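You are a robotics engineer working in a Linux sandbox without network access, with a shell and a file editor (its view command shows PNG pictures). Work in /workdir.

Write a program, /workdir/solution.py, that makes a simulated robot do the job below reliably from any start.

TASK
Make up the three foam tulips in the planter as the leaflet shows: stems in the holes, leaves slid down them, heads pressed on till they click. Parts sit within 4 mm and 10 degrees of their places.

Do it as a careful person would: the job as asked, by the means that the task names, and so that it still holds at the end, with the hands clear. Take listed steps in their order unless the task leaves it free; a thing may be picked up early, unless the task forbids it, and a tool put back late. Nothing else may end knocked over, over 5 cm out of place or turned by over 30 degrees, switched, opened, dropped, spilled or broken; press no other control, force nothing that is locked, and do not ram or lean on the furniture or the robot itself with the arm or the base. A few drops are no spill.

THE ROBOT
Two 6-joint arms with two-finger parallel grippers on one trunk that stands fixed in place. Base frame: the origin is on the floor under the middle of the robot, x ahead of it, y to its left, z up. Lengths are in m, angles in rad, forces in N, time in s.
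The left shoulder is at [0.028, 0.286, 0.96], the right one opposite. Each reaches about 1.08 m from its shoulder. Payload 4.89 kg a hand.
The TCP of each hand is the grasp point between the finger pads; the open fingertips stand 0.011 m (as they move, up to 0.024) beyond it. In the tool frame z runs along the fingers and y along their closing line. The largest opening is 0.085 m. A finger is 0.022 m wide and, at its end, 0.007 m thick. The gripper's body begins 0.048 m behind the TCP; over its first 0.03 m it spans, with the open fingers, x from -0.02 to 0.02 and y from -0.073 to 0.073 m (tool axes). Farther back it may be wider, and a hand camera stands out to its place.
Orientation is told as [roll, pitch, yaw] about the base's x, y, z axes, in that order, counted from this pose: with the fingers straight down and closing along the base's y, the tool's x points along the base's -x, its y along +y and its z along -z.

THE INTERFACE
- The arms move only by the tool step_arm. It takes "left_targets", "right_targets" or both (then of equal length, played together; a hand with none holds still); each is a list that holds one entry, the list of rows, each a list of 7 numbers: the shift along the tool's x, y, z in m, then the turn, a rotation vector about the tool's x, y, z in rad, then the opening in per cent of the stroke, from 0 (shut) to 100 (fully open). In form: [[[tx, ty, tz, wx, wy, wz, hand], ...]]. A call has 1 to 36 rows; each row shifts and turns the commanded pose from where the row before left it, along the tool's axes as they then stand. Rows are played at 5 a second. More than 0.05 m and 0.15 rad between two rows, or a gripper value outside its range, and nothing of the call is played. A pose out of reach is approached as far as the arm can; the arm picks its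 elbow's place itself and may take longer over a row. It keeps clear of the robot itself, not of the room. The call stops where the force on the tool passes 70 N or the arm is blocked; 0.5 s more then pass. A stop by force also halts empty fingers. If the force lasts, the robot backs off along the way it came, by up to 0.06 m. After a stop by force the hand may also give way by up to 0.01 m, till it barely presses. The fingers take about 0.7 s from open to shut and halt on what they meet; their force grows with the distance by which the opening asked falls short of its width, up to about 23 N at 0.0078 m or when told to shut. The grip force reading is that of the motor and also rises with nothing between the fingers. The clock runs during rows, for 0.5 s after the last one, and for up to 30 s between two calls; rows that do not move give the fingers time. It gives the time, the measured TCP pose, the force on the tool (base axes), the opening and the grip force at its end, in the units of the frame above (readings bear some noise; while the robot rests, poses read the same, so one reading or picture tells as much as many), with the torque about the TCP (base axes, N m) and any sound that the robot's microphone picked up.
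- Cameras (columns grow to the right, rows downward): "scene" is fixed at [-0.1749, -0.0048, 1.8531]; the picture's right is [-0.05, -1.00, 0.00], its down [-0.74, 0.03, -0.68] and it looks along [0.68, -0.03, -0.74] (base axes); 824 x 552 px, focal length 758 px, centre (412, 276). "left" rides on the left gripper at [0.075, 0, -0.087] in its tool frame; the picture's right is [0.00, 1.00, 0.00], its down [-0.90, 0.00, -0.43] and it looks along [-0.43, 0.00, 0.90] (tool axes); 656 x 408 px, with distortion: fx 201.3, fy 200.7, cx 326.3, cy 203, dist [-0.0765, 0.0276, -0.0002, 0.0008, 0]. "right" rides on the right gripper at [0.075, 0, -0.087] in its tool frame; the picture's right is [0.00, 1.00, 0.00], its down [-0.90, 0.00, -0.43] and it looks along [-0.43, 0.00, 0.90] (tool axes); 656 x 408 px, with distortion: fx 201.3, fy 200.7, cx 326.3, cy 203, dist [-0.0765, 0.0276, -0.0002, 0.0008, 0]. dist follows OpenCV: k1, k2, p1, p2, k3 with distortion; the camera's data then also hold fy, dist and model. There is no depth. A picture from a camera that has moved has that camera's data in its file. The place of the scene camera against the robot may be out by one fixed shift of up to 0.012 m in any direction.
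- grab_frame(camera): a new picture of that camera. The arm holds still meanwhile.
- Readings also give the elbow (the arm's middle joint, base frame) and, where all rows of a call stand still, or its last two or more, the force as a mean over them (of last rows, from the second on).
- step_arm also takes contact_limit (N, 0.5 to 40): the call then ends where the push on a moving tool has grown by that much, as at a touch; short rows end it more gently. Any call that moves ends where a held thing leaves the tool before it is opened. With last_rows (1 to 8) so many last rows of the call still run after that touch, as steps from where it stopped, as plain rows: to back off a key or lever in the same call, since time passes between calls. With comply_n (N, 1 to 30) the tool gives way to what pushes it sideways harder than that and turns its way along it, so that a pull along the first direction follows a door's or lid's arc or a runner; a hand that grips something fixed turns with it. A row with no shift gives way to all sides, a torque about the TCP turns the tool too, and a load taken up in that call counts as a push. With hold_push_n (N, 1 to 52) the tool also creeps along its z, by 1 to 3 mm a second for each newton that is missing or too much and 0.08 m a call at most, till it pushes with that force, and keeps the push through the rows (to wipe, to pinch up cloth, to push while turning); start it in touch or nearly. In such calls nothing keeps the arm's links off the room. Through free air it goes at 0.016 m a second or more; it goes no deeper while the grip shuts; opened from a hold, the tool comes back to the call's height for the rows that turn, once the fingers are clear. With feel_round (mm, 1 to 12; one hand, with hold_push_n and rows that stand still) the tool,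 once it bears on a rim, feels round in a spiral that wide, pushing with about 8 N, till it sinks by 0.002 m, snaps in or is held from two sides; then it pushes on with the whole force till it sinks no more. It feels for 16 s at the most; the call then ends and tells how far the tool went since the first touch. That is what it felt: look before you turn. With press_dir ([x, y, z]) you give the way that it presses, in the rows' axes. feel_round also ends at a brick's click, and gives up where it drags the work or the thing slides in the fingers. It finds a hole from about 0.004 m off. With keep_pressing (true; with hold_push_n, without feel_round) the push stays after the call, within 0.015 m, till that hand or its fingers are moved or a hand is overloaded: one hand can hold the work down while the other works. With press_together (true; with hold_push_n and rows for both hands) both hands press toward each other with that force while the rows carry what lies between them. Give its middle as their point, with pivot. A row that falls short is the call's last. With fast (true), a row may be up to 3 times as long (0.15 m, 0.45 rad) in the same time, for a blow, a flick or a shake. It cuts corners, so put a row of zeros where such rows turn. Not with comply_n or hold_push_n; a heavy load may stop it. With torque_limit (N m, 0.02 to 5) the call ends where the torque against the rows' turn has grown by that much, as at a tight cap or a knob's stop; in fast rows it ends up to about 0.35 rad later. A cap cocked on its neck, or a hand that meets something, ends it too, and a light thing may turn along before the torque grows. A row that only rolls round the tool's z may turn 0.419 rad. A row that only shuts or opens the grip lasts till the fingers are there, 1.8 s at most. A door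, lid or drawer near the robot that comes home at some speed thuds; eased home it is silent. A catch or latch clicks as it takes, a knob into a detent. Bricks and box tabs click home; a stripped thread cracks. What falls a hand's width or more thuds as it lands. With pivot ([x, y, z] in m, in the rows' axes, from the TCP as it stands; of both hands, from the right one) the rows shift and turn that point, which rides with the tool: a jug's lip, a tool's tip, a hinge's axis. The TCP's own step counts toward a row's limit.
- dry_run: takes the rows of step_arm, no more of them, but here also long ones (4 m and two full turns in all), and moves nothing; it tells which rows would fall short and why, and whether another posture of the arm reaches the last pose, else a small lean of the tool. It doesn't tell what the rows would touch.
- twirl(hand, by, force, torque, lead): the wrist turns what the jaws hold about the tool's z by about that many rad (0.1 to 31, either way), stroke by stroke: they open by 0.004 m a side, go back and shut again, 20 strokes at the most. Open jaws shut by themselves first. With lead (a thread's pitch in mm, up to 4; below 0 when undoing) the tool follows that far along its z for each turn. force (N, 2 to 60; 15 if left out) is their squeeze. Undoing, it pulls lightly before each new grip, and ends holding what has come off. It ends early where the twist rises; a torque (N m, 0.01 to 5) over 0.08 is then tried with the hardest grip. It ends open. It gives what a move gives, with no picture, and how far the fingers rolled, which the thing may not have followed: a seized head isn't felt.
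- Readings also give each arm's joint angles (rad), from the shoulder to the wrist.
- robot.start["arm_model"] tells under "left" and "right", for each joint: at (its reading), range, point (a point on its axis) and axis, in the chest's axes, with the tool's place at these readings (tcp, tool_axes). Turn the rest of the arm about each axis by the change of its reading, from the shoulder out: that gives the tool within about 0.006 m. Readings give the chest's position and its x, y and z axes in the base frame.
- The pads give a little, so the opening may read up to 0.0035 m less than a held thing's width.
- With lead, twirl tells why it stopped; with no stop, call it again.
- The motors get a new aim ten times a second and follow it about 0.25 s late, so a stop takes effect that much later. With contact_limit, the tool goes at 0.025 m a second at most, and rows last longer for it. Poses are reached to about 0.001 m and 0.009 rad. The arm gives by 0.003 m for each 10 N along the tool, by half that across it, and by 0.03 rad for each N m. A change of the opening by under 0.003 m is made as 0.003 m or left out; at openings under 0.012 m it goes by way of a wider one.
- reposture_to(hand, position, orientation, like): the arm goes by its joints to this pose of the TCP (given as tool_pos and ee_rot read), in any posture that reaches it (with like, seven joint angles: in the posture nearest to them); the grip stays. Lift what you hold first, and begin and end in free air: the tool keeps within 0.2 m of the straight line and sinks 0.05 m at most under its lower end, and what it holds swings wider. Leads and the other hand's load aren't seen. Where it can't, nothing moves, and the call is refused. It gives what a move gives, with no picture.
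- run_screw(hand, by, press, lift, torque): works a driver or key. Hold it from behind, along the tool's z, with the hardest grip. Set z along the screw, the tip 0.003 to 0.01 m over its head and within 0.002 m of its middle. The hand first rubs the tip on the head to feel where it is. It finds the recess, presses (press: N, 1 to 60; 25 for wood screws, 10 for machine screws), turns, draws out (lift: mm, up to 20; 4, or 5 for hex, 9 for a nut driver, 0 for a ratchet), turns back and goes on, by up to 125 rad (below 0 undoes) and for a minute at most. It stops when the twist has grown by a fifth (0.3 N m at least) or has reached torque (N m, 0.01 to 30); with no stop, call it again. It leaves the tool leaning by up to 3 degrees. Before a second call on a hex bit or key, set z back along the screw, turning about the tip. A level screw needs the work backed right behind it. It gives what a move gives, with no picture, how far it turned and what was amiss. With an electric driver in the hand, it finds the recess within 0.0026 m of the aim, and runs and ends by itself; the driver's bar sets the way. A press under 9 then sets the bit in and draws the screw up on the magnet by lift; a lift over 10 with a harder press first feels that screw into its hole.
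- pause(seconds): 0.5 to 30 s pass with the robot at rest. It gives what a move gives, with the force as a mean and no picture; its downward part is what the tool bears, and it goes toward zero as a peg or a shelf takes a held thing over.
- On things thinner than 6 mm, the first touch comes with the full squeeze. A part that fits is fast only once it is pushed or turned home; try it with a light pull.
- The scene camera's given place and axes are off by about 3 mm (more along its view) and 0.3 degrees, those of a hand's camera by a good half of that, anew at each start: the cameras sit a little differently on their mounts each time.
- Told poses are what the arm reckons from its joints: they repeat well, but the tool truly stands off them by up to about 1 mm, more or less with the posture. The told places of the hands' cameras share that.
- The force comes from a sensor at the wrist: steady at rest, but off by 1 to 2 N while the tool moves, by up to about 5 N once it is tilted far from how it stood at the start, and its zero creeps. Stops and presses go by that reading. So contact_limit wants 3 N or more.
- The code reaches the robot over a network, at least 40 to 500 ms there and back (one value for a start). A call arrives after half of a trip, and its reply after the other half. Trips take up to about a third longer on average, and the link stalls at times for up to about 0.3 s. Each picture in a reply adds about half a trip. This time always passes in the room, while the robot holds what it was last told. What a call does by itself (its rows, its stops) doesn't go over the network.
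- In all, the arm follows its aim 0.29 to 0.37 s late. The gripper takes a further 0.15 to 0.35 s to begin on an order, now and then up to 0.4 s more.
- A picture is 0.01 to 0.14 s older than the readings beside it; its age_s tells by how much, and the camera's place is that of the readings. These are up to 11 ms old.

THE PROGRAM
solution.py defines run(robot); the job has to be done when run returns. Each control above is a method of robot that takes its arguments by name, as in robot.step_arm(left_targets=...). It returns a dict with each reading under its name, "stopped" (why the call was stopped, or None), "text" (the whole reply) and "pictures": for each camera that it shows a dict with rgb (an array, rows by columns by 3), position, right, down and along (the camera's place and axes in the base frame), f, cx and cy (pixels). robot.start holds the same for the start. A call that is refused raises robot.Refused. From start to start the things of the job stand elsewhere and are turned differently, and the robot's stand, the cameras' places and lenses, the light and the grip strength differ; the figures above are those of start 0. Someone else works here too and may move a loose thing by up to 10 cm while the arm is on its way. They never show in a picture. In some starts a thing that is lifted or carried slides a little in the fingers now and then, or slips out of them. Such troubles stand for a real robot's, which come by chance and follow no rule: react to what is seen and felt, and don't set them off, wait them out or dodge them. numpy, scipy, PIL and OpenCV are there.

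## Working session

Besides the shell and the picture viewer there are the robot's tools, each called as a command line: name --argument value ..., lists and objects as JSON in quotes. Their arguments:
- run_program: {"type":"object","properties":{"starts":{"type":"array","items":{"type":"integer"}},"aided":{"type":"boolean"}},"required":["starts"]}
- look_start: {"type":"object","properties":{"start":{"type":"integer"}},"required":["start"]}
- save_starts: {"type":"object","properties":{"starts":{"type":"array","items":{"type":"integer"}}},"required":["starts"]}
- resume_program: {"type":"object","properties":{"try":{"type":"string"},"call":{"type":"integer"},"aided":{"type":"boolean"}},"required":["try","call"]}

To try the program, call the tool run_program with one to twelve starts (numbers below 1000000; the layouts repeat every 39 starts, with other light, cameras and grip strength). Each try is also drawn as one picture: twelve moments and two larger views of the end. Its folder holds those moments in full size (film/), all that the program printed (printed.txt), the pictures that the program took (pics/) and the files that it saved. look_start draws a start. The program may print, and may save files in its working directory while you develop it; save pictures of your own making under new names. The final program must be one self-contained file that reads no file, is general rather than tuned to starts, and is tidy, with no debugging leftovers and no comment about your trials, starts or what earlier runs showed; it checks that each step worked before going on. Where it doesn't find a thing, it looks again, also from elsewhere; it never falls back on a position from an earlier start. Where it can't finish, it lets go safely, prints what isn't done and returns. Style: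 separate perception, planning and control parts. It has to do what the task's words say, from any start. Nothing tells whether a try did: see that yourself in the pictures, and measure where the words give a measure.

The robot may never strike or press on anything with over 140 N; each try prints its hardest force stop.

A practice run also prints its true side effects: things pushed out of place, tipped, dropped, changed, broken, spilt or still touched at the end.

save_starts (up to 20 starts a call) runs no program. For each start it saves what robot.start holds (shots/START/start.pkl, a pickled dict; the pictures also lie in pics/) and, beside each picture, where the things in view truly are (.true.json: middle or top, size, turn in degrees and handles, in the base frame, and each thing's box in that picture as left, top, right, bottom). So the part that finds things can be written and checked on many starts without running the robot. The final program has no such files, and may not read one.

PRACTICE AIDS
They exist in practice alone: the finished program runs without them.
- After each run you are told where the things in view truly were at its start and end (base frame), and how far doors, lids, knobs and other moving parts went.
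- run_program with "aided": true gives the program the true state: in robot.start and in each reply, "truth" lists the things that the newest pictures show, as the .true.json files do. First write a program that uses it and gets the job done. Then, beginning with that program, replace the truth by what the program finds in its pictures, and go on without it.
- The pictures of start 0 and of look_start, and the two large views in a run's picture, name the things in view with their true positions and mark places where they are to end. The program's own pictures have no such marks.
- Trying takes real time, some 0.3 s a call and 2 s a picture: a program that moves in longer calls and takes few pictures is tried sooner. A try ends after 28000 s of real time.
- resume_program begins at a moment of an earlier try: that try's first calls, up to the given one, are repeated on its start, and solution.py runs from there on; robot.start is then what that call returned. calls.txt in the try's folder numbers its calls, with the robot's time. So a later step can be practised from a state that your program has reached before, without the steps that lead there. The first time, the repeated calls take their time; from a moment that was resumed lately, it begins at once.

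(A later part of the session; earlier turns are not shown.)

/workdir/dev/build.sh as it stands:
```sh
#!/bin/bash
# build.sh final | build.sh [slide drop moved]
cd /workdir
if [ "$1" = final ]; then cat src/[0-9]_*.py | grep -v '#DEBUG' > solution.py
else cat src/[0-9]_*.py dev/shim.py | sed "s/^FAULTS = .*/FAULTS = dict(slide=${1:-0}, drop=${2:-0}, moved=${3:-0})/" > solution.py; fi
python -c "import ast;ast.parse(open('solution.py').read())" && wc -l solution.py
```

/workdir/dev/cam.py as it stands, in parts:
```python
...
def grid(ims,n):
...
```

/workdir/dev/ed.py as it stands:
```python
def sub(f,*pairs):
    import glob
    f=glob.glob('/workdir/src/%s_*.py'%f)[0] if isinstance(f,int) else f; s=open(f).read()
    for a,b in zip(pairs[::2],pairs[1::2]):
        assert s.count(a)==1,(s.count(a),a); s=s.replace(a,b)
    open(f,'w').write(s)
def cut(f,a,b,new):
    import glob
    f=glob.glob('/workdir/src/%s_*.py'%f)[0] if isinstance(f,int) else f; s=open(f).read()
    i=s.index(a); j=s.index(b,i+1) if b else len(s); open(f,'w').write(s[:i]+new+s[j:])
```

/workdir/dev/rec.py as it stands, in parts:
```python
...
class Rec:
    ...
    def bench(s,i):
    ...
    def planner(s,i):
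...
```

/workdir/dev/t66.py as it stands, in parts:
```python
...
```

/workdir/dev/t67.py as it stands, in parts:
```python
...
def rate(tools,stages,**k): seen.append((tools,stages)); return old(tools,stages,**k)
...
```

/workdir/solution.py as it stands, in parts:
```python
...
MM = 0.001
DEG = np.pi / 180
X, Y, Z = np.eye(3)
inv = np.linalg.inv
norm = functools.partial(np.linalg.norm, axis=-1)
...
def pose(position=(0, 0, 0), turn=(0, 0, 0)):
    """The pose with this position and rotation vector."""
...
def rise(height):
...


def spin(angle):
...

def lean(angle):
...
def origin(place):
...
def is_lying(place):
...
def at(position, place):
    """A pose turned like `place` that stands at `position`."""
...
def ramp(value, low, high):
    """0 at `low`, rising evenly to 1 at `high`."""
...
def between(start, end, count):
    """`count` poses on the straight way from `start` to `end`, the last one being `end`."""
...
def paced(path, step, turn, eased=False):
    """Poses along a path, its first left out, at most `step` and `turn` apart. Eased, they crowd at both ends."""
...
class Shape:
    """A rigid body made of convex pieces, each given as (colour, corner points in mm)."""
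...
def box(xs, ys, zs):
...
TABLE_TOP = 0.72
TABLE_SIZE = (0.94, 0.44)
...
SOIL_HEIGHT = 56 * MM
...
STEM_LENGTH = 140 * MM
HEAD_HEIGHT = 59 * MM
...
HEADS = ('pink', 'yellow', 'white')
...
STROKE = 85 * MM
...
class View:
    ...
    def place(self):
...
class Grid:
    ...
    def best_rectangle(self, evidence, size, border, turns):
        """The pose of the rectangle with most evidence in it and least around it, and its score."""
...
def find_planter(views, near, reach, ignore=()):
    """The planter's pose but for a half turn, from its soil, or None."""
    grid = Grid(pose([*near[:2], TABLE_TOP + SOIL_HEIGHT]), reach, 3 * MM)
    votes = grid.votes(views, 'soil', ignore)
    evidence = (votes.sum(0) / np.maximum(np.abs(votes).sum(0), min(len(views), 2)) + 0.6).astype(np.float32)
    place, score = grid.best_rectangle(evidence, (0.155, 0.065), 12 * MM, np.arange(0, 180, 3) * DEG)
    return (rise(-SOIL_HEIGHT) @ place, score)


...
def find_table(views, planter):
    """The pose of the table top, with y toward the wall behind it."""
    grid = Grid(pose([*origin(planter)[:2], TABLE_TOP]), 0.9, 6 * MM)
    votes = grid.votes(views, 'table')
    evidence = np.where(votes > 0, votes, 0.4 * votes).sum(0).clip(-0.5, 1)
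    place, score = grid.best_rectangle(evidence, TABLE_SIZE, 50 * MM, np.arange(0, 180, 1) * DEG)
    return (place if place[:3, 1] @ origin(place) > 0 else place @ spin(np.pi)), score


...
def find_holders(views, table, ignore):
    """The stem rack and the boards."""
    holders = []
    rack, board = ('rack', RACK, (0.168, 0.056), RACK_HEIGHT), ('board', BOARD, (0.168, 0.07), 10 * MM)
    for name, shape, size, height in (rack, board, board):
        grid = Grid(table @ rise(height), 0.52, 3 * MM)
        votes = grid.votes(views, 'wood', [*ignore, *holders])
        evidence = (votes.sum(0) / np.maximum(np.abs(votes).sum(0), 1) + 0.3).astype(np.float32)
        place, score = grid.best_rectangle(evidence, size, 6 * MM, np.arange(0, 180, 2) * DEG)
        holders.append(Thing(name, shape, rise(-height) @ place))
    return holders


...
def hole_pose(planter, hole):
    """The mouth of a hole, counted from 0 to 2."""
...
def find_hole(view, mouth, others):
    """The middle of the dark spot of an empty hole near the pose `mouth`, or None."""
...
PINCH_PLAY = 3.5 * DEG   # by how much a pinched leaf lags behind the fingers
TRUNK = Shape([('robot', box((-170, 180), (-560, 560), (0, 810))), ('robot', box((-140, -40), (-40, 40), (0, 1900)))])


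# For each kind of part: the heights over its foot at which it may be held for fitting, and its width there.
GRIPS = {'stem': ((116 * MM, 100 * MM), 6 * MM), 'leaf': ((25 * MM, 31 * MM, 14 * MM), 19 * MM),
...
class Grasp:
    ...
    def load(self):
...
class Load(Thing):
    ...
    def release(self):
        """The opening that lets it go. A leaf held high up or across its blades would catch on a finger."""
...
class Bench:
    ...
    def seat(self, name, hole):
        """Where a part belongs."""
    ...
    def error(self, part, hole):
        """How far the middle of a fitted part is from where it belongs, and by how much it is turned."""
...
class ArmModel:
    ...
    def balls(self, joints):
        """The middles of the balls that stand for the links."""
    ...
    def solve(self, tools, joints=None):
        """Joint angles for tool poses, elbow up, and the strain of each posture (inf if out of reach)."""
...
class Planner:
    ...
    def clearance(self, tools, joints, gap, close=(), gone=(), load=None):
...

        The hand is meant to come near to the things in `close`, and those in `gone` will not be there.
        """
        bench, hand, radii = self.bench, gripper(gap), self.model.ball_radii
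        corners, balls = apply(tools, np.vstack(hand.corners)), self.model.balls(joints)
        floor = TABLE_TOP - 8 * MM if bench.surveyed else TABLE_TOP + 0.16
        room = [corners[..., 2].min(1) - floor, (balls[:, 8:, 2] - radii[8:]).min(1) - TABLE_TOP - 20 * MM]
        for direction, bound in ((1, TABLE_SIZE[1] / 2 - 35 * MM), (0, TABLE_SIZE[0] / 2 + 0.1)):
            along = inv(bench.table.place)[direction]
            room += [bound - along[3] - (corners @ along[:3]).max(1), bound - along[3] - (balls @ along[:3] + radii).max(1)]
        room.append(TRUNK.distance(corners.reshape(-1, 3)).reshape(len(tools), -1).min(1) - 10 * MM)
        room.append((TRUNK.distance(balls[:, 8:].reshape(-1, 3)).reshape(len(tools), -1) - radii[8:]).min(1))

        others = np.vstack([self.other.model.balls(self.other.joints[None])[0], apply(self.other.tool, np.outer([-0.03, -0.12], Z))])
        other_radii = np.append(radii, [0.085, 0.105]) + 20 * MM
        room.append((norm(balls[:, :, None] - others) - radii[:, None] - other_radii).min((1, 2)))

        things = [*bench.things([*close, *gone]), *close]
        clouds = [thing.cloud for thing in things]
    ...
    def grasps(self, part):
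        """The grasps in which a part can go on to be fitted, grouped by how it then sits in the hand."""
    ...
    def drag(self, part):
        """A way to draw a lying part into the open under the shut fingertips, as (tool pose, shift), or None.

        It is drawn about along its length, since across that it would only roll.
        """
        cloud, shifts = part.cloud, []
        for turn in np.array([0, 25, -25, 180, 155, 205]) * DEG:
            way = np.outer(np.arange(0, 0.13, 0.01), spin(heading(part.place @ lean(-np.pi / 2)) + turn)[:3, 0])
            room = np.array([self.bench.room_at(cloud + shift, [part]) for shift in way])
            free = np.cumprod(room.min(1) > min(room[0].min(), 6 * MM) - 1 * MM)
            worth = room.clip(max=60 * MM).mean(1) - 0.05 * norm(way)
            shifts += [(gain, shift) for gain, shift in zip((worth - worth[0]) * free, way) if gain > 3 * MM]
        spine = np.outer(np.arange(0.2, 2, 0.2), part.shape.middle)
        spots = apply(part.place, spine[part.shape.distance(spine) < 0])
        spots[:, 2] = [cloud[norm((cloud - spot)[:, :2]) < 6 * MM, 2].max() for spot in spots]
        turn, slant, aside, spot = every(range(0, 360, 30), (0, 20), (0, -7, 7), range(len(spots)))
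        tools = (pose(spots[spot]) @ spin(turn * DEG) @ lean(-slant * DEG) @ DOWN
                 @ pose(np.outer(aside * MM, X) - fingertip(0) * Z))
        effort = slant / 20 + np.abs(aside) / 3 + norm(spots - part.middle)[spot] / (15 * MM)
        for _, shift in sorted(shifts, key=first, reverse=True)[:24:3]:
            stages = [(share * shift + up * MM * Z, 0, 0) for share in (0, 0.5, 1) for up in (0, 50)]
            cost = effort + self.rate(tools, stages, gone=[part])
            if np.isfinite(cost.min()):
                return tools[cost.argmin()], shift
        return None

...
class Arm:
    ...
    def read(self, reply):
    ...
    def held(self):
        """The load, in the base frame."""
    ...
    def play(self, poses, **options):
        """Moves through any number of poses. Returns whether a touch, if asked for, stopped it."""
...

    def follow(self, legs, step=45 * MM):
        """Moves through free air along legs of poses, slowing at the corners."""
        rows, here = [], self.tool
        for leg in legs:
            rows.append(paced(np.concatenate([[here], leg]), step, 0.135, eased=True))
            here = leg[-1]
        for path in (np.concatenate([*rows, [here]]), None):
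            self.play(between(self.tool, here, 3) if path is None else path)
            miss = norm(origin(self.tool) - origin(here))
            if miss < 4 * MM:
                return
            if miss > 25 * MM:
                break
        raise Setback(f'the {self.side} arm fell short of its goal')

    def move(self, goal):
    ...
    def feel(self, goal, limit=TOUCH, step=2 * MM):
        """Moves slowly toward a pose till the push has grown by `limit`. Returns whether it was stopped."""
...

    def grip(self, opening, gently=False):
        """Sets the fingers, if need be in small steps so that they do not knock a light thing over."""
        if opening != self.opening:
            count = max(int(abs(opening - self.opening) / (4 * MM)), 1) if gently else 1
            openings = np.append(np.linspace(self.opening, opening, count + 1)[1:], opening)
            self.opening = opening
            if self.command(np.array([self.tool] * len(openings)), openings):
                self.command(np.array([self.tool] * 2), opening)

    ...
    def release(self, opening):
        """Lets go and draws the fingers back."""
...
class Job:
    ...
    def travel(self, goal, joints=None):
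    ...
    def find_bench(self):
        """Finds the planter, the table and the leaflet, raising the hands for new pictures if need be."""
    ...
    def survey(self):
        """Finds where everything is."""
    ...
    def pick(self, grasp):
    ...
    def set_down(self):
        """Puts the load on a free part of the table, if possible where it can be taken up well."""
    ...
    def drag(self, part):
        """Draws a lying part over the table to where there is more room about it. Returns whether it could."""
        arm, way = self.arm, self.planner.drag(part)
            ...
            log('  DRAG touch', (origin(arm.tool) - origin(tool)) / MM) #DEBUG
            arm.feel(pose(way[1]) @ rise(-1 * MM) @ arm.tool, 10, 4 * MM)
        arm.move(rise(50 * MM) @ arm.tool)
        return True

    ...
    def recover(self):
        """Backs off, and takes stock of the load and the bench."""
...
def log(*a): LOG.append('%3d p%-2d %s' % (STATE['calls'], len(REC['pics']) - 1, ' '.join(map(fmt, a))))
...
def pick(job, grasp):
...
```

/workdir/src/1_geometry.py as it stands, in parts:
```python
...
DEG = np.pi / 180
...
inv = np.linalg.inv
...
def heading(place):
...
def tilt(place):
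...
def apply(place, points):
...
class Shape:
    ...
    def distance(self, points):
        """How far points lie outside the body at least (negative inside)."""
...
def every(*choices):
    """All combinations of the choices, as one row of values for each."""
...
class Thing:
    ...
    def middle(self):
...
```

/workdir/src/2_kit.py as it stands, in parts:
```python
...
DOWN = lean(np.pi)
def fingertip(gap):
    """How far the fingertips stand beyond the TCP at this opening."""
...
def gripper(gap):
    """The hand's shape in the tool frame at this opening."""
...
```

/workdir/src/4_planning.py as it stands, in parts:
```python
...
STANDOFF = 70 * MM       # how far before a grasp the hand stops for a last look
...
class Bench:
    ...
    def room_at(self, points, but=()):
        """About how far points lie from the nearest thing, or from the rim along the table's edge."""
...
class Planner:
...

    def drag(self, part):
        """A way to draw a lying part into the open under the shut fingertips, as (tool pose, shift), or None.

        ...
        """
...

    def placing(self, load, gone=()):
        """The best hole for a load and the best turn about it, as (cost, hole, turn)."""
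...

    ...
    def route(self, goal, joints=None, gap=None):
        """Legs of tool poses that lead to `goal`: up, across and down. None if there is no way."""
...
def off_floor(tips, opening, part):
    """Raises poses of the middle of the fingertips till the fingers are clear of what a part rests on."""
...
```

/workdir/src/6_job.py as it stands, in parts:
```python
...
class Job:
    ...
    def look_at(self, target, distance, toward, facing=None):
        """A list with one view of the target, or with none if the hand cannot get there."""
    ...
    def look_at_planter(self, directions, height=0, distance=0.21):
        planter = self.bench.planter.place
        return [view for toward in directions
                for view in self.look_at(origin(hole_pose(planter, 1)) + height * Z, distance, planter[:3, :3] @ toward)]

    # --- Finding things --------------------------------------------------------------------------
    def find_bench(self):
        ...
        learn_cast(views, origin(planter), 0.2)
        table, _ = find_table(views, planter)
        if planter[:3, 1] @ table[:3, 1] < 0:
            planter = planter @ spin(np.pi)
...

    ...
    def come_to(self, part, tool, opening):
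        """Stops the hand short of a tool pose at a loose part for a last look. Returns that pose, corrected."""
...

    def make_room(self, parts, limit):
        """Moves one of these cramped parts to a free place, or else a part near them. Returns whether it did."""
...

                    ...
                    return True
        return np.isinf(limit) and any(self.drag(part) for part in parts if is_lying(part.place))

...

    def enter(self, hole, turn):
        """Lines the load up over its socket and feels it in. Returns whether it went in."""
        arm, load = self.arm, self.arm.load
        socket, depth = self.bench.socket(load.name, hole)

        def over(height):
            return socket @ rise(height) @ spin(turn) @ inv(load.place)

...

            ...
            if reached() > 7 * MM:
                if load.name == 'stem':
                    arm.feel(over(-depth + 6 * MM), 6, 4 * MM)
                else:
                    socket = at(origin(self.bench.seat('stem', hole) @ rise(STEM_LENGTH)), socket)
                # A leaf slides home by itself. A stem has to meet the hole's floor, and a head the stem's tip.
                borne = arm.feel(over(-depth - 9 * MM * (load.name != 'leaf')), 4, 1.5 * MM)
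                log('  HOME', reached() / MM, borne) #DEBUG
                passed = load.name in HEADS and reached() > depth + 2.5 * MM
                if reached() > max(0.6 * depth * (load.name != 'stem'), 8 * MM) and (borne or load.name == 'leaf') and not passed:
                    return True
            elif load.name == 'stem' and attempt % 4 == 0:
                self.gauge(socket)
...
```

```bash
cd /workdir/dev; cat > e6.py <<'E'
from ed import *
sub(5,'''    def follow(self, legs, step=45 * MM):
        """Moves through free air along legs of poses, slowing at the corners."""
        rows, here = [], self.tool
        for leg in legs:
            rows.append(paced(np.concatenate([[here], leg]), step, 0.135, eased=True))
''','''    def follow(self, legs, step=45 * MM):
        """Moves through free air along legs of poses, slowing at the corners, and gently with a load."""
        rows, here = [], self.tool
        step, turn = (20 * MM, 0.09) if self.load else (step, 0.135)
        for leg in legs:
            rows.append(paced(np.concatenate([[here], leg]), step, turn, eased=True))
''','''    def grip(self, opening, gently=False):
''','''    def wipe(self, shift):
        """Slides the tool by `shift` while it bears lightly on what it touches."""
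        way = between(self.tool, pose(shift) @ self.tool, int(norm(shift) / (4 * MM)) + 1)
        self.play(np.concatenate([[self.tool] * 3, way]), hold_push_n=5, contact_limit=15)

    def grip(self, opening, gently=False):
''')
sub(6,"            arm.feel(pose(way[1]) @ rise(-1 * MM) @ arm.tool, 10, 4 * MM)\n","            arm.wipe(way[1])\n")
E
python e6.py; cat > test_drag.py <<'E'


def work(job):
    job.find_bench(); job.recover(); arm = job.arm
    for name in ('stem', 'leaf', 'pink', 'yellow'):
        try:
            parts = [p for p in job.bench.loose if p.name == name]
            if not any(is_lying(p.place) for p in parts):
                gs = sorted([g for p in parts for g in job.planner.grasps(p)], key=lambda g: g.cost)
                job.pick(gs[0])
                if name == 'stem': job.set_down()
                else:
                    job.travel(at(origin(job.bench.planter.place) * (1, 1, 0) * .5 + origin(job.bench.table.place) * (.5, .5, 0) + (0, 0, TABLE_TOP + .13), arm.tool) @ spin(0)); arm.move(arm.tool @ lean(.4)); arm.release(STROKE)
                job.survey()
            for k in range(2):
                lying = [p for p in job.bench.loose if p.name == name and is_lying(p.place)]
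                if lying:
                    log('FAULT drag', lying[0].middle / MM)
                    if not job.drag(lying[0]): break
                    job.survey(); log('DRAGGED', *[p.middle / MM for p in job.bench.loose if p.name == name and is_lying(p.place)])
        except Setback as s:
            log('SETBACK', s); job.recover()


Job.work = work
E
cd ..; dev/build.sh; cat dev/test_drag.py >> solution.py; sed -i 's/if gain > 3 \* MM\]/if gain > -2 * MM and norm(shift) > .035]/' solution.py
```

```text
2290 solution.py
```

run_program --starts '[159,152]' --aided true

```text
start 159: the program ran to its end; ended at 850 s after 259 calls; force stops 0; side effects: none; picture: runs/025_start159/film.png
truly, at the start (base frame, m): tulip planter middle [0.75, -0.096, 0.749], turned -44.0 degrees; tulip stem middle [0.802, -0.266, 0.796], turned -54.0 degrees; tulip stem middle [0.852, -0.229, 0.796], turned -54.0 degrees; tulip stem middle [0.902, -0.193, 0.796], turned -54.0 degrees; tulip leaf sleeve middle [0.681, -0.191, 0.757], turned -23.0 degrees; tulip leaf sleeve middle [0.456, 0.064, 0.767], turned 91.0 degrees; tulip leaf sleeve middle [0.422, 0.12, 0.757], turned 35.0 degrees; tulip head middle [0.633, -0.043, 0.737], turned -145.0 degrees; tulip head middle [0.746, -0.221, 0.75], turned -138.0 degrees; tulip head middle [0.621, -0.11, 0.75], turned -164.0 degrees; leaf board middle [0.535, 0.102, 0.733], turned -45.0 degrees; flower board middle [0.594, 0.018, 0.73], turned -38.0 degrees; stem rack middle [0.85, -0.229, 0.736], turned -54.0 degrees; leaflet middle [0.863, 0.047, 0.853], turned -44.0 degrees
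truly, at the end (base frame, m): tulip planter middle [0.752, -0.097, 0.749], turned -43.0 degrees; tulip stem middle [0.8, -0.265, 0.796], turned -54.0 degrees; tulip stem middle [0.997, -0.282, 0.723], turned -50.0 degrees; tulip stem middle [0.9, -0.192, 0.796], turned -54.0 degrees; tulip leaf sleeve middle [0.691, -0.024, 0.757], turned 42.0 degrees; tulip leaf sleeve middle [0.456, 0.064, 0.767], turned 91.0 degrees; tulip leaf sleeve middle [0.422, 0.12, 0.757], turned 35.0 degrees; tulip head middle [0.644, -0.047, 0.737], turned -142.0 degrees; tulip head middle [0.826, -0.092, 0.737], turned 74.0 degrees; tulip head middle [0.621, -0.11, 0.75], turned -164.0 degrees
Not done: the stem of tulip 1 is not fitted; the stem of tulip 3 is not fitted; the stem of tulip 2 is not fitted; the leaf of tulip 1 is not fitted; the leaf of tulip 3 is not fitted; the leaf of tulip 2 is not fitted; the pink head of tulip 1 is not fitted; the white head of tulip 3 is not fitted; the yellow head of tulip 2 is not fitted.

start 152: the program ran to its end; ended at 723 s after 254 calls; force stops 0; side effects: none; picture: runs/025_start152/film.png
truly, at the start (base frame, m): tulip planter middle [0.755, -0.093, 0.749], turned -53.0 degrees; tulip stem middle [0.896, -0.35, 0.796], turned -25.0 degrees; tulip stem middle [0.922, -0.294, 0.796], turned -25.0 degrees; tulip stem middle [0.948, -0.237, 0.796], turned -25.0 degrees; tulip leaf sleeve middle [0.468, 0.103, 0.757], turned 29.0 degrees; tulip leaf sleeve middle [0.608, 0.089, 0.767], turned 84.0 degrees; tulip leaf sleeve middle [0.558, 0.21, 0.757], turned -8.0 degrees; tulip head middle [0.726, -0.251, 0.75], turned 126.0 degrees; tulip head middle [0.656, -0.132, 0.75], turned -2.0 degrees; tulip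 head middle [0.579, -0.041, 0.76], turned 72.0 degrees; leaf board middle [0.555, 0.067, 0.733], turned -43.0 degrees; flower board middle [0.609, -0.032, 0.73], turned -50.0 degrees; leaflet middle [0.873, 0.037, 0.853], turned -45.0 degrees
truly, at the end (base frame, m): tulip planter middle [0.755, -0.093, 0.749], turned -53.0 degrees; tulip stem middle [1.035, -0.329, 0.723], turned -29.0 degrees; tulip stem middle [0.923, -0.292, 0.796], turned -25.0 degrees; tulip stem middle [0.947, -0.236, 0.796], turned -25.0 degrees; tulip leaf sleeve middle [0.8, -0.044, 0.767], turned -166.0 degrees; tulip leaf sleeve middle [0.608, 0.089, 0.767], turned 84.0 degrees; tulip leaf sleeve middle [0.558, 0.21, 0.757], turned -8.0 degrees; tulip head middle [0.776, -0.107, 0.793], turned -83.0 degrees; tulip head middle [0.757, -0.062, 0.798], turned 6.0 degrees; tulip head middle [0.579, -0.041, 0.76], turned 72.0 degrees
Not done: the stem of tulip 1 is not fitted; the stem of tulip 3 is not fitted; the stem of tulip 2 is not fitted; the leaf of tulip 1 is not fitted; the leaf of tulip 3 is not fitted; the leaf of tulip 2 is not fitted; the pink head of tulip 1 is not fitted; the white head of tulip 3 is not fitted; the yellow head of tulip 2 is not fitted.
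```

```bash
cd /workdir; for s in 159 152; do grep -A1 -E 'DRAG touch' runs/025_start$s/log.txt | grep mv| cut -c1-190;  grep -E 'FAULT|DRAG|SETB|EXC' runs/025_start$s/log.txt | cut -c1-170; echo; done
```

```text
116 p46     mv 24 15 e [-0.3 0.4 -25.9] 0.00 F [0.1 0.4 0.2] gap 0.00 28.70 t 350.00  
151 p60     mv 14 15 e [-19.9 11.2 1.3] 0.59 F [-0.8 0.9 1.1] gap 0.00 25.80 t 462.00 stopped in row 10 (right hand): the force on the tool changed by as much as 
 66 p28 FAULT drag [997.8 -281.2 723.0]
109 p45 FAULT drag [705.3 -30.2 786.4]
109 p45 DRAG <leaf e[1.1 0.9 -0.6] t84.7/85.0> [-52.2 60.6 0.0] 0.00
115 p46   DRAG touch [0.3 -0.2 1.8]
144 p59 DRAGGED
144 p59 FAULT drag [634.0 -41.9 738.0]
144 p59 DRAG <pink e[1.7 0.8 0.9] t97.0/97.0> [34.8 -19.7 0.0] 0.00
150 p60   DRAG touch [-0.7 0.6 -0.2]
183 p75 DRAGGED [644.5 -45.9 738.1]
183 p75 FAULT drag [644.5 -45.9 738.1]
183 p75 DRAG <pink e[1.1 0.7 1.0] t97.0/97.0> [33.3 -22.2 0.0] 0.00
217 p89 DRAGGED [644.6 -45.9 738.0]

 64 p25     mv 14 15 e [1.9 0.5 -5.0] 0.30 F [-1.0 -2.9 4.9] gap 0.00 24.10 t 171.60  
 95 p37     mv 14 15 e [1.6 -0.3 -5.3] 0.53 F [-0.8 -2.6 4.4] gap 0.00 23.60 t 247.50  
 57 p24 FAULT drag [1031.2 -330.6 723.0]
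 57 p24 DRAG <stem e[1.2 1.4 -0.0] t90.0/90.0> [3.2 39.9 0.0] 20.00
 63 p25   DRAG touch [-0.5 -0.0 2.8]
 88 p36 DRAGGED [1033.6 -328.8 723.0]
 88 p36 FAULT drag [1033.6 -328.8 723.0]
 88 p36 DRAG <stem e[0.6 1.2 -0.0] t90.0/90.0> [3.1 39.9 0.0] 20.00
 94 p37   DRAG touch [-0.6 0.3 3.1]
119 p48 DRAGGED [1035.9 -327.7 723.0]
134 p50 SETBACK the right arm fell short of its goal
176 p65 SETBACK the right arm fell short of its goal
221 p82 SETBACK the right arm fell short of its goal
```

```bash
cd /workdir/dev; cat > e7.py <<'E'
from ed import *
cut(5,'    def wipe(self','    def grip(self','')
cut(4,'    def drag(self, part):','    def placing(self','''    def nudge(self, part):
        """A way to push a lying part into the open with the shut fingertips, as (tool pose, shift), or None."""
        cloud, best = part.cloud, (np.inf, None)
        turn, slant, aside = every(np.arange(0, 360, 90) * DEG, (0, 20 * DEG), (0, -6 * MM, 6 * MM))
        for course in spin(heading(part.place @ lean(-np.pi / 2)) + np.arange(0, 360, 30) * DEG):
            way = np.outer(np.arange(0, 0.11, 0.01), course[:3, 0])
            room = np.array([self.bench.room_at(cloud + shift, [part]) for shift in way])
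            free = np.cumprod(room.min(1) > min(room[0].min(), 6 * MM) - 1 * MM)
            worth = room.clip(max=60 * MM).mean(1) - 0.05 * norm(way)
            gains = (worth - worth[0]) * free
            if gains.max() > 3 * MM:
                tips = at([*part.middle[:2], TABLE_TOP], course) @ pose(np.outer(aside, Y)) @ spin(turn)
                tools = rise(1 * MM) @ off_floor(tips @ lean(-slant) @ DOWN, 0, part) @ rise(-fingertip(0))
                for _ in range(25):
                    touching = [gripper(0).distance(points).min() < 4 * MM for points in apply(inv(tools), cloud)]
                    tools = pose(-0.4 * np.outer(touching, way[1])) @ tools
                shift = way[gains.argmax()] + way[1] / 2
                stages = [(share * shift, back, 0) for share in (0, 0.5, 1) for back in (0, 35 * MM)]
                cost = (self.rate(tools, stages, gone=[part]) + slant / (20 * DEG) + np.abs(aside) / (3 * MM)
                        - gains.max() / (5 * MM))
                best = min(best, (cost.min(), (tools[cost.argmin()], shift)), key=first)
        return best[1]

''')
cut(6,'    def drag(self, part):','    def make_room(self','''    def nudge(self, part):
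        """Pushes a lying part over the table to where there is more room about it. Returns whether it could."""
        arm, way = self.arm, self.planner.nudge(part)
        if way is None or self.planner.route(way[0] @ rise(-STANDOFF), gap=1 * MM) is None:
            return False
        log('DRAG', part, way[1] / MM, tilt(way[0] @ DOWN) / DEG) #DEBUG
        tool = self.come_to(part, way[0], 0)
        arm.feel(tool, step=4 * MM)
        log('  DRAG touch', (origin(arm.tool) - origin(tool)) / MM) #DEBUG
        arm.feel(pose(way[1]) @ arm.tool, 5, 3 * MM)
        arm.move(arm.tool @ rise(-STANDOFF))
        return True

''')
sub(6,'any(self.drag(part)','any(self.nudge(part)')
E
python e7.py; sed -i 's/P.drag/P.nudge/' t66.py t67.py; sed -i 's/job.drag(/job.nudge(/' shim.py test_drag.py; python t66.py
```

```text
023_start144 [ 0.72 -0.22  0.73] 79.11655868530242 0 1.0 (array([ 12.56, -25.26,  86.6 ]), np.float64(20.00000000000001), array([19.28, 51.51,  0.  ]))
  after 5.724817575253938 29
023_start128 [ 0.83 -0.22  0.73] 83.62835496718604 0 0.5 None
```

```bash
cd /workdir/dev; cat > e8.py <<'E'
from ed import *
sub(4,'''                cost = (self.rate(tools, stages, gone=[part]) + slant / (20 * DEG) + np.abs(aside) / (3 * MM)
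                        - gains.max() / (5 * MM))
''','''                lever = norm(origin(tools @ rise(fingertip(0))) - part.middle) + 3 * np.abs(aside)
                cost = self.rate(tools, stages, gone=[part]) + slant / (20 * DEG) + (lever - 3 * gains.max()) / (15 * MM)
''')
sub('/workdir/dev/test_drag.py',"job.travel(at(origin(job.bench.planter.place) * (1, 1, 0) * .5 + origin(job.bench.table.place) * (.5, .5, 0) + (0, 0, TABLE_TOP + .13), arm.tool) @ spin(0)); arm.move(arm.tool @ lean(.4)); arm.release(STROKE)",
"arm.move(rise(-.045) @ arm.tool @ lean(.55)); arm.release(STROKE)","('stem', 'leaf', 'pink', 'yellow')","('stem', 'leaf', 'pink')")
E
python e8.py; python t66.py; cd ..; dev/build.sh; cat dev/test_drag.py >> solution.py; sed -i 's/worth = room.clip(max=60 \* MM).mean(1) - 0.05 \* norm(way)/worth = room.clip(max=90 * MM).mean(1) + 0.1 * norm(way).clip(max=.05)/' solution.py
```

```text
023_start144 [ 0.72 -0.22  0.73] 79.11655868530242 0 0.9 (array([ 12.56, -25.26,  86.6 ]), np.float64(20.00000000000001), array([19.28, 51.51,  0.  ]))
  after 5.724817575253938 29
023_start128 [ 0.83 -0.22  0.73] 83.62835496718604 0 0.4 None
2281 solution.py
```

run_program --starts '[159,152]' --aided true

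```text
start 159: the program ran to its end; ended at 1100 s after 349 calls; force stops 0; side effects: none; picture: runs/026_start159/film.png
truly, at the start (base frame, m): tulip planter middle [0.75, -0.096, 0.749], turned -44.0 degrees; tulip stem middle [0.802, -0.266, 0.796], turned -54.0 degrees; tulip stem middle [0.852, -0.229, 0.796], turned -54.0 degrees; tulip stem middle [0.902, -0.193, 0.796], turned -54.0 degrees; tulip leaf sleeve middle [0.681, -0.191, 0.757], turned -23.0 degrees; tulip leaf sleeve middle [0.456, 0.064, 0.767], turned 91.0 degrees; tulip leaf sleeve middle [0.422, 0.12, 0.757], turned 35.0 degrees; tulip head middle [0.633, -0.043, 0.737], turned -145.0 degrees; tulip head middle [0.746, -0.221, 0.75], turned -138.0 degrees; tulip head middle [0.621, -0.11, 0.75], turned -164.0 degrees; leaf board middle [0.535, 0.102, 0.733], turned -45.0 degrees; flower board middle [0.594, 0.018, 0.73], turned -38.0 degrees; stem rack middle [0.85, -0.229, 0.736], turned -54.0 degrees; leaflet middle [0.863, 0.047, 0.853], turned -44.0 degrees
truly, at the end (base frame, m): tulip planter middle [0.75, -0.096, 0.749], turned -44.0 degrees; tulip stem middle [0.802, -0.266, 0.796], turned -54.0 degrees; tulip stem middle [0.987, -0.269, 0.723], turned 133.0 degrees; tulip stem middle [0.902, -0.193, 0.796], turned -54.0 degrees; tulip leaf sleeve middle [0.696, -0.152, 0.729], turned -51.0 degrees; tulip leaf sleeve middle [0.456, 0.064, 0.767], turned 91.0 degrees; tulip leaf sleeve middle [0.422, 0.12, 0.757], turned 35.0 degrees; tulip head middle [0.696, 0.025, 0.738], turned -175.0 degrees; tulip head middle [0.788, -0.201, 0.738], turned 79.0 degrees; tulip head middle [0.621, -0.11, 0.75], turned -164.0 degrees
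Not done: the stem of tulip 1 is not fitted; the stem of tulip 3 is not fitted; the stem of tulip 2 is not fitted; the leaf of tulip 1 is not fitted; the leaf of tulip 3 is not fitted; the leaf of tulip 2 is not fitted; the pink head of tulip 1 is not fitted; the white head of tulip 3 is not fitted; the yellow head of tulip 2 is not fitted.

start 152: the program ran to its end; ended at 970 s after 344 calls; force stops 0; side effects: none; picture: runs/026_start152/film.png
truly, at the start (base frame, m): tulip planter middle [0.755, -0.093, 0.749], turned -53.0 degrees; tulip stem middle [0.896, -0.35, 0.796], turned -25.0 degrees; tulip stem middle [0.922, -0.294, 0.796], turned -25.0 degrees; tulip stem middle [0.948, -0.237, 0.796], turned -25.0 degrees; tulip leaf sleeve middle [0.468, 0.103, 0.757], turned 29.0 degrees; tulip leaf sleeve middle [0.608, 0.089, 0.767], turned 84.0 degrees; tulip leaf sleeve middle [0.558, 0.21, 0.757], turned -8.0 degrees; tulip head middle [0.726, -0.251, 0.75], turned 126.0 degrees; tulip head middle [0.656, -0.132, 0.75], turned -2.0 degrees; tulip head middle [0.579, -0.041, 0.76], turned 72.0 degrees; leaf board middle [0.555, 0.067, 0.733], turned -43.0 degrees; flower board middle [0.609, -0.032, 0.73], turned -50.0 degrees; leaflet middle [0.873, 0.037, 0.853], turned -45.0 degrees
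truly, at the end (base frame, m): tulip planter middle [0.828, -0.143, 0.749], turned -53.0 degrees; tulip stem middle [1.033, -0.308, 0.723], turned -33.0 degrees; tulip stem middle [0.922, -0.294, 0.796], turned -25.0 degrees; tulip stem middle [0.948, -0.238, 0.796], turned -25.0 degrees; tulip leaf sleeve middle [0.486, 0.1, 0.729], turned 46.0 degrees; tulip leaf sleeve middle [0.608, 0.089, 0.767], turned 84.0 degrees; tulip leaf sleeve middle [0.558, 0.21, 0.757], turned -8.0 degrees; tulip head middle [0.818, -0.265, 0.737], turned 23.0 degrees; tulip head middle [0.656, -0.132, 0.75], turned -2.0 degrees; tulip head middle [0.579, -0.041, 0.76], turned 72.0 degrees
Not done: the stem of tulip 1 is not fitted; the stem of tulip 3 is not fitted; the stem of tulip 2 is not fitted; the leaf of tulip 1 is not fitted; the leaf of tulip 3 is not fitted; the leaf of tulip 2 is not fitted; the pink head of tulip 1 is not fitted; the white head of tulip 3 is not fitted; the yellow head of tulip 2 is not fitted.
```

```bash
cd /workdir; for s in 159 152; do grep -A1 -E 'DRAG touch' runs/026_start$s/log.txt | grep mv| cut -c1-190;  grep -E 'FAULT|DRAG|SETB|EXC' runs/026_start$s/log.txt | cut -c1-170; echo; done
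```

```text
 71 p29     mv 6 5 e [-0.3 -0.3 -0.2] 0.11 F [-1.2 1.1 -0.4] gap 0.00 28.90 t 209.90  
105 p43     mv 6 5 e [-0.4 0.1 -0.3] 0.06 F [-0.6 1.2 -0.3] gap 0.00 27.70 t 306.50  
185 p76     mv 6 5 e [-0.2 -0.0 -0.2] 0.00 F [-0.5 -0.3 0.1] gap 0.00 19.50 t 540.50  
227 p94     mv 16 5 e [0.2 0.1 0.5] 0.57 F [-0.3 0.3 0.1] gap 0.00 28.50 t 684.20  
269 p112     mv 22 5 e [0.9 -0.3 -0.1] 0.46 F [-0.9 -1.6 1.0] gap 0.00 29.00 t 820.70  
311 p130     mv 12 5 e [-0.5 -0.0 0.4] 0.11 F [0.2 0.1 0.4] gap 0.00 29.10 t 961.10  
 65 p28 FAULT drag [980.4 -258.9 723.0]
 65 p28 DRAG <stem e[1.4 1.1 0.0] t90.0/90.0> [9.1 -11.9 0.0] 20.00
 70 p29   DRAG touch [-0.3 0.8 -0.4]
 99 p42 DRAGGED [984.8 -264.4 723.0]
 99 p42 FAULT drag [984.8 -264.4 723.0]
 99 p42 DRAG <stem e[1.8 0.6 -0.0] t90.0/90.0> [14.1 -5.1 0.0] 20.00
104 p43   DRAG touch [-0.1 -0.2 0.0]
133 p56 DRAGGED [988.6 -268.3 723.0]
179 p75 FAULT drag [720.0 -176.5 734.6]
179 p75 DRAG <leaf e[1.1 1.6 0.7] t78.2/79.0> [-10.2 11.0 0.0] 20.00
184 p76   DRAG touch [-0.7 -0.3 1.6]
221 p93 DRAGGED [712.1 -171.8 729.5]
221 p93 FAULT drag [712.1 -171.8 729.5]
221 p93 DRAG <leaf e[1.3 1.3 0.5] t87.0/87.0> [-38.2 23.8 0.0] 20.00
226 p94   DRAG touch [-0.5 -1.3 -0.4]
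263 p111 DRAGGED [696.6 -151.0 729.9]
263 p111 FAULT drag [633.9 -41.8 737.9]
263 p111 DRAG <pink e[1.6 0.8 0.8] t97.0/97.0> [32.0 56.6 0.0] 20.00
268 p112   DRAG touch [0.3 0.2 0.0]
305 p129 DRAGGED [673.9 7.8 738.1]
305 p129 FAULT drag [673.9 7.8 738.1]
305 p129 DRAG <pink e[1.4 0.3 1.0] t97.0/97.0> [25.5 24.0 0.0] 0.00
310 p130   DRAG touch [-0.1 0.1 -0.7]
347 p147 DRAGGED [697.1 26.6 738.1]

 64 p25     mv 12 5 e [-0.4 -0.7 -0.5] 0.00 F [0.1 -0.2 0.0] gap 0.00 24.40 t 169.50  
 94 p37     mv 32 5 e [-30.9 -47.0 1.0] 0.00 F [-0.4 0.4 1.7] gap 0.00 24.00 t 247.20 stopped in row 16 (right hand): the force on the tool changed by as much as 
162 p64     mv 22 5 e [0.2 0.1 0.0] 0.00 F [-1.0 -0.6 0.1] gap 0.00 24.20 t 430.40  
196 p78     mv 32 5 e [-2.0 0.7 0.3] 0.16 F [-0.3 0.2 0.1] gap 0.00 24.60 t 531.50  
272 p109     mv 22 5 e [0.5 0.7 -0.7] 0.00 F [-0.5 0.5 0.5] gap 0.00 21.20 t 751.00  
310 p125     mv 9 5 e [0.4 -0.3 -0.1] 0.00 F [-0.9 0.1 0.5] gap 0.00 24.00 t 862.00  
 58 p24 FAULT drag [1029.6 -331.8 723.0]
 58 p24 DRAG <stem e[0.6 1.2 -0.0] t90.0/90.0> [-1.0 35.0 0.0] 20.00
 63 p25   DRAG touch [-0.1 0.9 -0.4]
 88 p36 DRAGGED [1021.6 -325.8 723.0]
 88 p36 FAULT drag [1021.6 -325.8 723.0]
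 88 p36 DRAG <stem e[0.6 1.2 -0.0] t90.0/90.0> [51.9 79.5 0.0] 20.00
 93 p37   DRAG touch [0.5 0.9 0.4]
118 p48 DRAGGED [1033.6 -306.3 723.0]
156 p63 FAULT drag [500.2 93.6 732.3]
156 p63 DRAG <leaf e[0.3 0.6 0.4] t81.5/82.0> [39.0 52.0 0.0] 0.00
161 p64   DRAG touch [0.4 0.2 0.1]
190 p77 DRAGGED [532.4 143.4 731.0]
190 p77 FAULT drag [532.4 143.4 731.0]
190 p77 DRAG <leaf e[0.5 -0.7 1.0] t87.0/85.0> [-79.0 -52.8 0.0] 0.00
195 p78   DRAG touch [0.3 0.1 -0.1]
224 p91 DRAGGED [486.8 99.7 729.5]
266 p108 FAULT drag [757.0 -279.0 738.2]
266 p108 DRAG <pink e[1.5 1.6 1.1] t97.0/97.0> [61.9 19.7 0.0] 0.00
271 p109   DRAG touch [0.4 0.3 0.6]
304 p124 DRAGGED [801.3 -265.6 738.2]
304 p124 FAULT drag [801.3 -265.6 738.2]
304 p124 DRAG <pink e[1.7 1.1 1.1] t97.0/97.0> [24.9 2.1 0.0] 0.00
309 p125   DRAG touch [-0.1 -0.4 -0.0]
342 p140 DRAGGED [818.6 -264.0 738.0]
```

```bash
cd /workdir; dev/build.sh final; awk 'length>120{print FILENAME": "FNR": "length": "$0}' solution.py; cat > dev/unused.py <<'E'
import ast,re,collections
s=open('/workdir/solution.py').read(); t=ast.parse(s)
words=collections.Counter(re.findall(r'[A-Za-z_][A-Za-z_0-9]*',re.sub(r'""".*?"""|#.*?\n','\n',s,flags=re.S)))
print('once:',[w for n in ast.walk(t) for w in ([n.name] if isinstance(n,(ast.FunctionDef,ast.ClassDef)) else [n.id] if isinstance(n,ast.Name) else [n.attr] if isinstance(n,ast.Attribute) and isinstance(n.ctx,ast.Store) else []) if words[w]==1])
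for f in ast.walk(t):
    if isinstance(f,ast.FunctionDef):
        st={n.id for n in ast.walk(f) if isinstance(n,ast.Name) and isinstance(n.ctx,ast.Store)}|{a.arg for a in f.args.args}
        ld={n.id for n in ast.walk(f) if isinstance(n,ast.Name) and isinstance(n.ctx,ast.Load)}
        if st-ld-{'_','self'}: print(f.name,st-ld-{'_','self'})
E
python dev/unused.py; grep -n 'log' solution.py; grep -n -i -E 'debug|trial|earlier|run[s ]' solution.py
```

```text
2119 solution.py
solution.py: 1092: 124:             step = np.linalg.solve(slopes @ slopes.transpose(0, 2, 1) + 3e-4 * np.eye(6), slopes @ error[..., None])[..., 0]
solution.py: 1120: 124:             room += [bound - along[3] - (corners @ along[:3]).max(1), bound - along[3] - (balls @ along[:3] + radii).max(1)]
solution.py: 1124: 133:         others = np.vstack([self.other.model.balls(self.other.joints[None])[0], apply(self.other.tool, np.outer([-0.03, -0.12], Z))])
solution.py: 1132: 129:         scales = np.concatenate([np.repeat([4 if thing in close else 1 for thing in things], counts), np.ones(len(others) + 12)])
solution.py: 1169: 123:         stages = [(0 * Z, back * MM, opening) for back in (0, 15, 35, 70)] + [(up * MM * Z, 0, opening) for up in (25, 60)]
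solution.py: 1243: 121:                 cost = self.rate(tools, stages, gone=[part]) + slant / (20 * DEG) + (lever - 3 * gains.max()) / (15 * MM)
solution.py: 1279: 127:         cost = 8 * ramp(room, 0.09, 0.01) + 3 * ramp(edge, 0.13, 0.04) + 4 * norm(clouds.mean(1) - origin(bench.planter.place))
solution.py: 1322: 125:         tools = pose(origin(head.place @ rise(HEAD_HEIGHT))) @ spin(np.arange(0, 360, 15) * DEG) @ DOWN @ rise(-fingertip(0))
solution.py: 1604: 121:                 for view in self.look_at(origin(hole_pose(planter, 1)) + height * Z, distance, planter[:3, :3] @ toward)]
solution.py: 1791: 133:         load.place, load.down, load.sure = inv(arm.tool) @ place, -arm.tool[2, :3], quality > (0.18 if load.name == 'stem' else 0.33)
solution.py: 1854: 124:             spots = [spot for view in views for spot in [find_hole(view, mouth, bench.fitted.values())] if spot is not None]
solution.py: 1904: 130:                 if reached() > max(0.6 * depth * (load.name != 'stem'), 8 * MM) and (borne or load.name == 'leaf') and not passed:
once: ['Exception', 'X', 'filter', 'tuple', 'reversed']
find_holders {'score'}
300:# How well a pixel fits each colour, from 0 to 1. `red` and `blue` are the logarithms of R/G and B/G
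344:        self.chroma = np.log(smooth[..., ::2] / smooth[..., 1:2])
253:# What the leaflet shows. The planter's x runs from left to right as seen from its printed side,
```

```bash
cd /workdir; grep -l EXC runs/02*/log.txt; cd dev; cat > e9.py <<'E'
from ed import *
sub(1,"X, Y, Z = np.eye(3)","Y, Z = np.eye(3)[1:]")
sub(3,"        place, score = grid.best_rectangle(evidence, size, 6 * MM","        place, _ = grid.best_rectangle(evidence, size, 6 * MM",
'''    """The planter's pose but for a half turn, from its soil, or None."""''','''    """The planter's pose but for a half turn, from its soil, and how well that fits."""''',
"    return (rise(-SOIL_HEIGHT) @ place, score)","    return rise(-SOIL_HEIGHT) @ place, score",
"    place, score = grid.best_rectangle(evidence, TABLE_SIZE, 50 * MM, np.arange(0, 180, 1) * DEG)\n    return (place if place[:3, 1] @ origin(place) > 0 else place @ spin(np.pi)), score",
"    place, _ = grid.best_rectangle(evidence, TABLE_SIZE, 50 * MM, np.arange(180) * DEG)\n    return place if place[:3, 1] @ origin(place) > 0 else place @ spin(np.pi)")
sub(4,'''            step = np.linalg.solve(slopes @ slopes.transpose(0, 2, 1) + 3e-4 * np.eye(6), slopes @ error[..., None])[..., 0]
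''','''            damped = slopes @ slopes.transpose(0, 2, 1) + 3e-4 * np.eye(6)
            step = np.linalg.solve(damped, slopes @ error[..., None])[..., 0]
''','''            along = inv(bench.table.place)[direction]
            room += [bound - along[3] - (corners @ along[:3]).max(1), bound - along[3] - (balls @ along[:3] + radii).max(1)]
''','''            along = bench.table.place[:3, direction]
            wall = bound + along @ origin(bench.table.place)
            room += [wall - (corners @ along).max(1), wall - (balls @ along + radii).max(1)]
''','''        others = np.vstack([self.other.model.balls(self.other.joints[None])[0], apply(self.other.tool, np.outer([-0.03, -0.12], Z))])
''','''        others = np.vstack([self.other.model.balls(self.other.joints[None])[0],
                            apply(self.other.tool, np.outer([-0.03, -0.12], Z))])
''','''        scales = np.concatenate([np.repeat([4 if thing in close else 1 for thing in things], counts), np.ones(len(others) + 12)])
''','''        scales = np.repeat([4 if thing in close else 1 for thing in things] + [1], counts + [len(others) + 12])
''','''        stages = [(0 * Z, back * MM, opening) for back in (0, 15, 35, 70)] + [(up * MM * Z, 0, opening) for up in (25, 60)]
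''','''        stages = ([(0 * Z, back * MM, opening) for back in (0, 15, 35, 70)]
                  + [(up * MM * Z, 0, opening) for up in (25, 60)])
''','''                cost = self.rate(tools, stages, gone=[part]) + slant / (20 * DEG) + (lever - 3 * gains.max()) / (15 * MM)
''','''                cost = slant / (20 * DEG) + (lever - 3 * gains.max()) / (15 * MM)
                cost += self.rate(tools, stages, gone=[part])
''','''        cost = 8 * ramp(room, 0.09, 0.01) + 3 * ramp(edge, 0.13, 0.04) + 4 * norm(clouds.mean(1) - origin(bench.planter.place))
''','''        away = norm(clouds.mean(1) - origin(bench.planter.place))
        cost = 8 * ramp(room, 0.09, 0.01) + 3 * ramp(edge, 0.13, 0.04) + 4 * away
''','''        tools = pose(origin(head.place @ rise(HEAD_HEIGHT))) @ spin(np.arange(0, 360, 15) * DEG) @ DOWN @ rise(-fingertip(0))
''','''        top = origin(head.place @ rise(HEAD_HEIGHT))
        tools = pose(top) @ spin(np.arange(0, 360, 15) * DEG) @ DOWN @ rise(-fingertip(0))
''','''TRUNK = Shape([('robot', box((-170, 180), (-560, 560), (0, 810))), ('robot', box((-140, -40), (-40, 40), (0, 1900)))])


''','''TRUNK = Shape([('robot', box((-170, 180), (-560, 560), (0, 810))), ('robot', box((-140, -40), (-40, 40), (0, 1900)))])

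''')
sub(6,'''        planter = self.bench.planter.place
        return [view for toward in directions
                for view in self.look_at(origin(hole_pose(planter, 1)) + height * Z, distance, planter[:3, :3] @ toward)]
''','''        middle = hole_pose(self.bench.planter.place, 1) @ rise(height)
        return [view for toward in directions
                for view in self.look_at(origin(middle), distance, middle[:3, :3] @ toward)]
''','''        load.place, load.down, load.sure = inv(arm.tool) @ place, -arm.tool[2, :3], quality > (0.18 if load.name == 'stem' else 0.33)
''','''        load.place, load.down = inv(arm.tool) @ place, -arm.tool[2, :3]
        load.sure = quality > (0.18 if load.name == 'stem' else 0.33)
''','''            spots = [spot for view in views for spot in [find_hole(view, mouth, bench.fitted.values())] if spot is not None]
''','''            spots = [find_hole(view, mouth, bench.fitted.values()) for view in views]
            spots = [spot for spot in spots if spot is not None]
''','''        table, _ = find_table(views, planter)
''','''        table = find_table(views, planter)
''','''                if load.name == 'stem':
                    arm.feel(over(-depth + 6 * MM), 6, 4 * MM)
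                else:
                    socket = at(origin(self.bench.seat('stem', hole) @ rise(STEM_LENGTH)), socket)
                # A leaf slides home by itself. A stem has to meet the hole's floor, and a head the stem's tip.
                borne = arm.feel(over(-depth - 9 * MM * (load.name != 'leaf')), 4, 1.5 * MM)
                log('  HOME', reached() / MM, borne) #DEBUG
                passed = load.name in HEADS and reached() > depth + 2.5 * MM
                if reached() > max(0.6 * depth * (load.name != 'stem'), 8 * MM) and (borne or load.name == 'leaf') and not passed:
                    return True
''','''                if self.bring_home(hole, socket, turn):
                    return True
''','''    def enter(self, hole, turn):
''','''    def bring_home(self, hole, socket, turn):
        """Takes a load that has entered its socket the rest of the way. Returns whether it got there.

        A stem has to meet the hole's floor, and a head the stem's tip. A leaf slides home by itself.
        """
        arm, load = self.arm, self.arm.load
        _, depth = self.bench.socket(load.name, hole)
        if load.name != 'stem':
            socket = at(origin(self.bench.seat('stem', hole) @ rise(STEM_LENGTH)), socket)
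        home = socket @ rise(-depth) @ spin(turn) @ inv(load.place)
        if load.name == 'stem':
            arm.feel(rise(6 * MM) @ home, 6, 4 * MM)
        borne = arm.feel(home if load.name == 'leaf' else rise(-9 * MM) @ home, 4, 1.5 * MM)
        reached = (origin(socket) - origin(arm.held.place))[2]
        log('  HOME', reached / MM, borne) #DEBUG
        if load.name == 'stem':
            return borne and reached > 8 * MM
        return reached > 0.6 * depth and (load.name == 'leaf' or (borne and reached < depth + 2.5 * MM))

    def enter(self, hole, turn):
''','''        socket, depth = self.bench.socket(load.name, hole)

        def over''','''        socket, _ = self.bench.socket(load.name, hole)

        def over''')
E
python e9.py; cd ..; sed -n '/def enter/,/def fit_load/p' src/6_job.py; dev/build.sh final; awk 'length>120{print FNR": "length": "$0}' solution.py; python dev/unused.py; grep -n -B3 -A1 '^# ====' solution.py | grep -c '^[0-9]*-$'; python - <<'E'
import re
s=open('/workdir/solution.py').read(); print([s[:m.start()].count('\n') for m in re.finditer(r'\n{4,}',s)], repr(s[-60:]))
E
```

```text
    def enter(self, hole, turn):
        """Lines the load up over its socket and feels it in. Returns whether it went in."""
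        arm, load = self.arm, self.arm.load
        socket, _ = self.bench.socket(load.name, hole)

        def over(height):
            return socket @ rise(height) @ spin(turn) @ inv(load.place)

        def reached():
            return (origin(socket) - origin(arm.held.place))[2]

        self.travel(over(HOVER + 35 * MM))
        high = self.look()
        socket, _ = self.find_socket([high], hole)
        for attempt, aside in enumerate(np.array([0, 0, 2.5, -2.5, 0, 5, -5]) * MM):
            arm.feel(over(HOVER), 6, 5 * MM)
            low = self.look()
            if not load.sure:
                return False
            socket, seen = self.find_socket([high, low], hole)
            sight = origin(arm.held.place) - origin(low.place)
            socket = pose(aside * sight * (1, 1, 0) / norm(sight[:2])) @ socket
            if not arm.feel(over(6 * MM), step=4 * MM):
                arm.line_up(over(6 * MM), origin(load.place))
                arm.feel(over(-11 * MM))
            log('  ENTER', aside / MM, reached() / MM) #DEBUG
            if reached() > 7 * MM:
                if self.bring_home(hole, socket, turn):
                    return True
            elif load.name == 'stem' and attempt % 4 == 0:
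                self.gauge(socket)
            elif reached() < -3 * MM:
                # An early touch means that the load has slid down in the fingers.
                load.place = load.expected = load.expected @ rise(reached())
            arm.feel(rise((HOVER + reached()).clip(5 * MM)) @ arm.tool, 15, 4 * MM)
            if not seen and load.name != 'stem':
                break
        return False

    def fit_load(self):
2138 solution.py
once: ['Exception', 'filter', 'tuple', 'reversed']
17
[] "ulips are made up.')\n\n\ndef run(robot):\n    Job(robot).run()\n"
```

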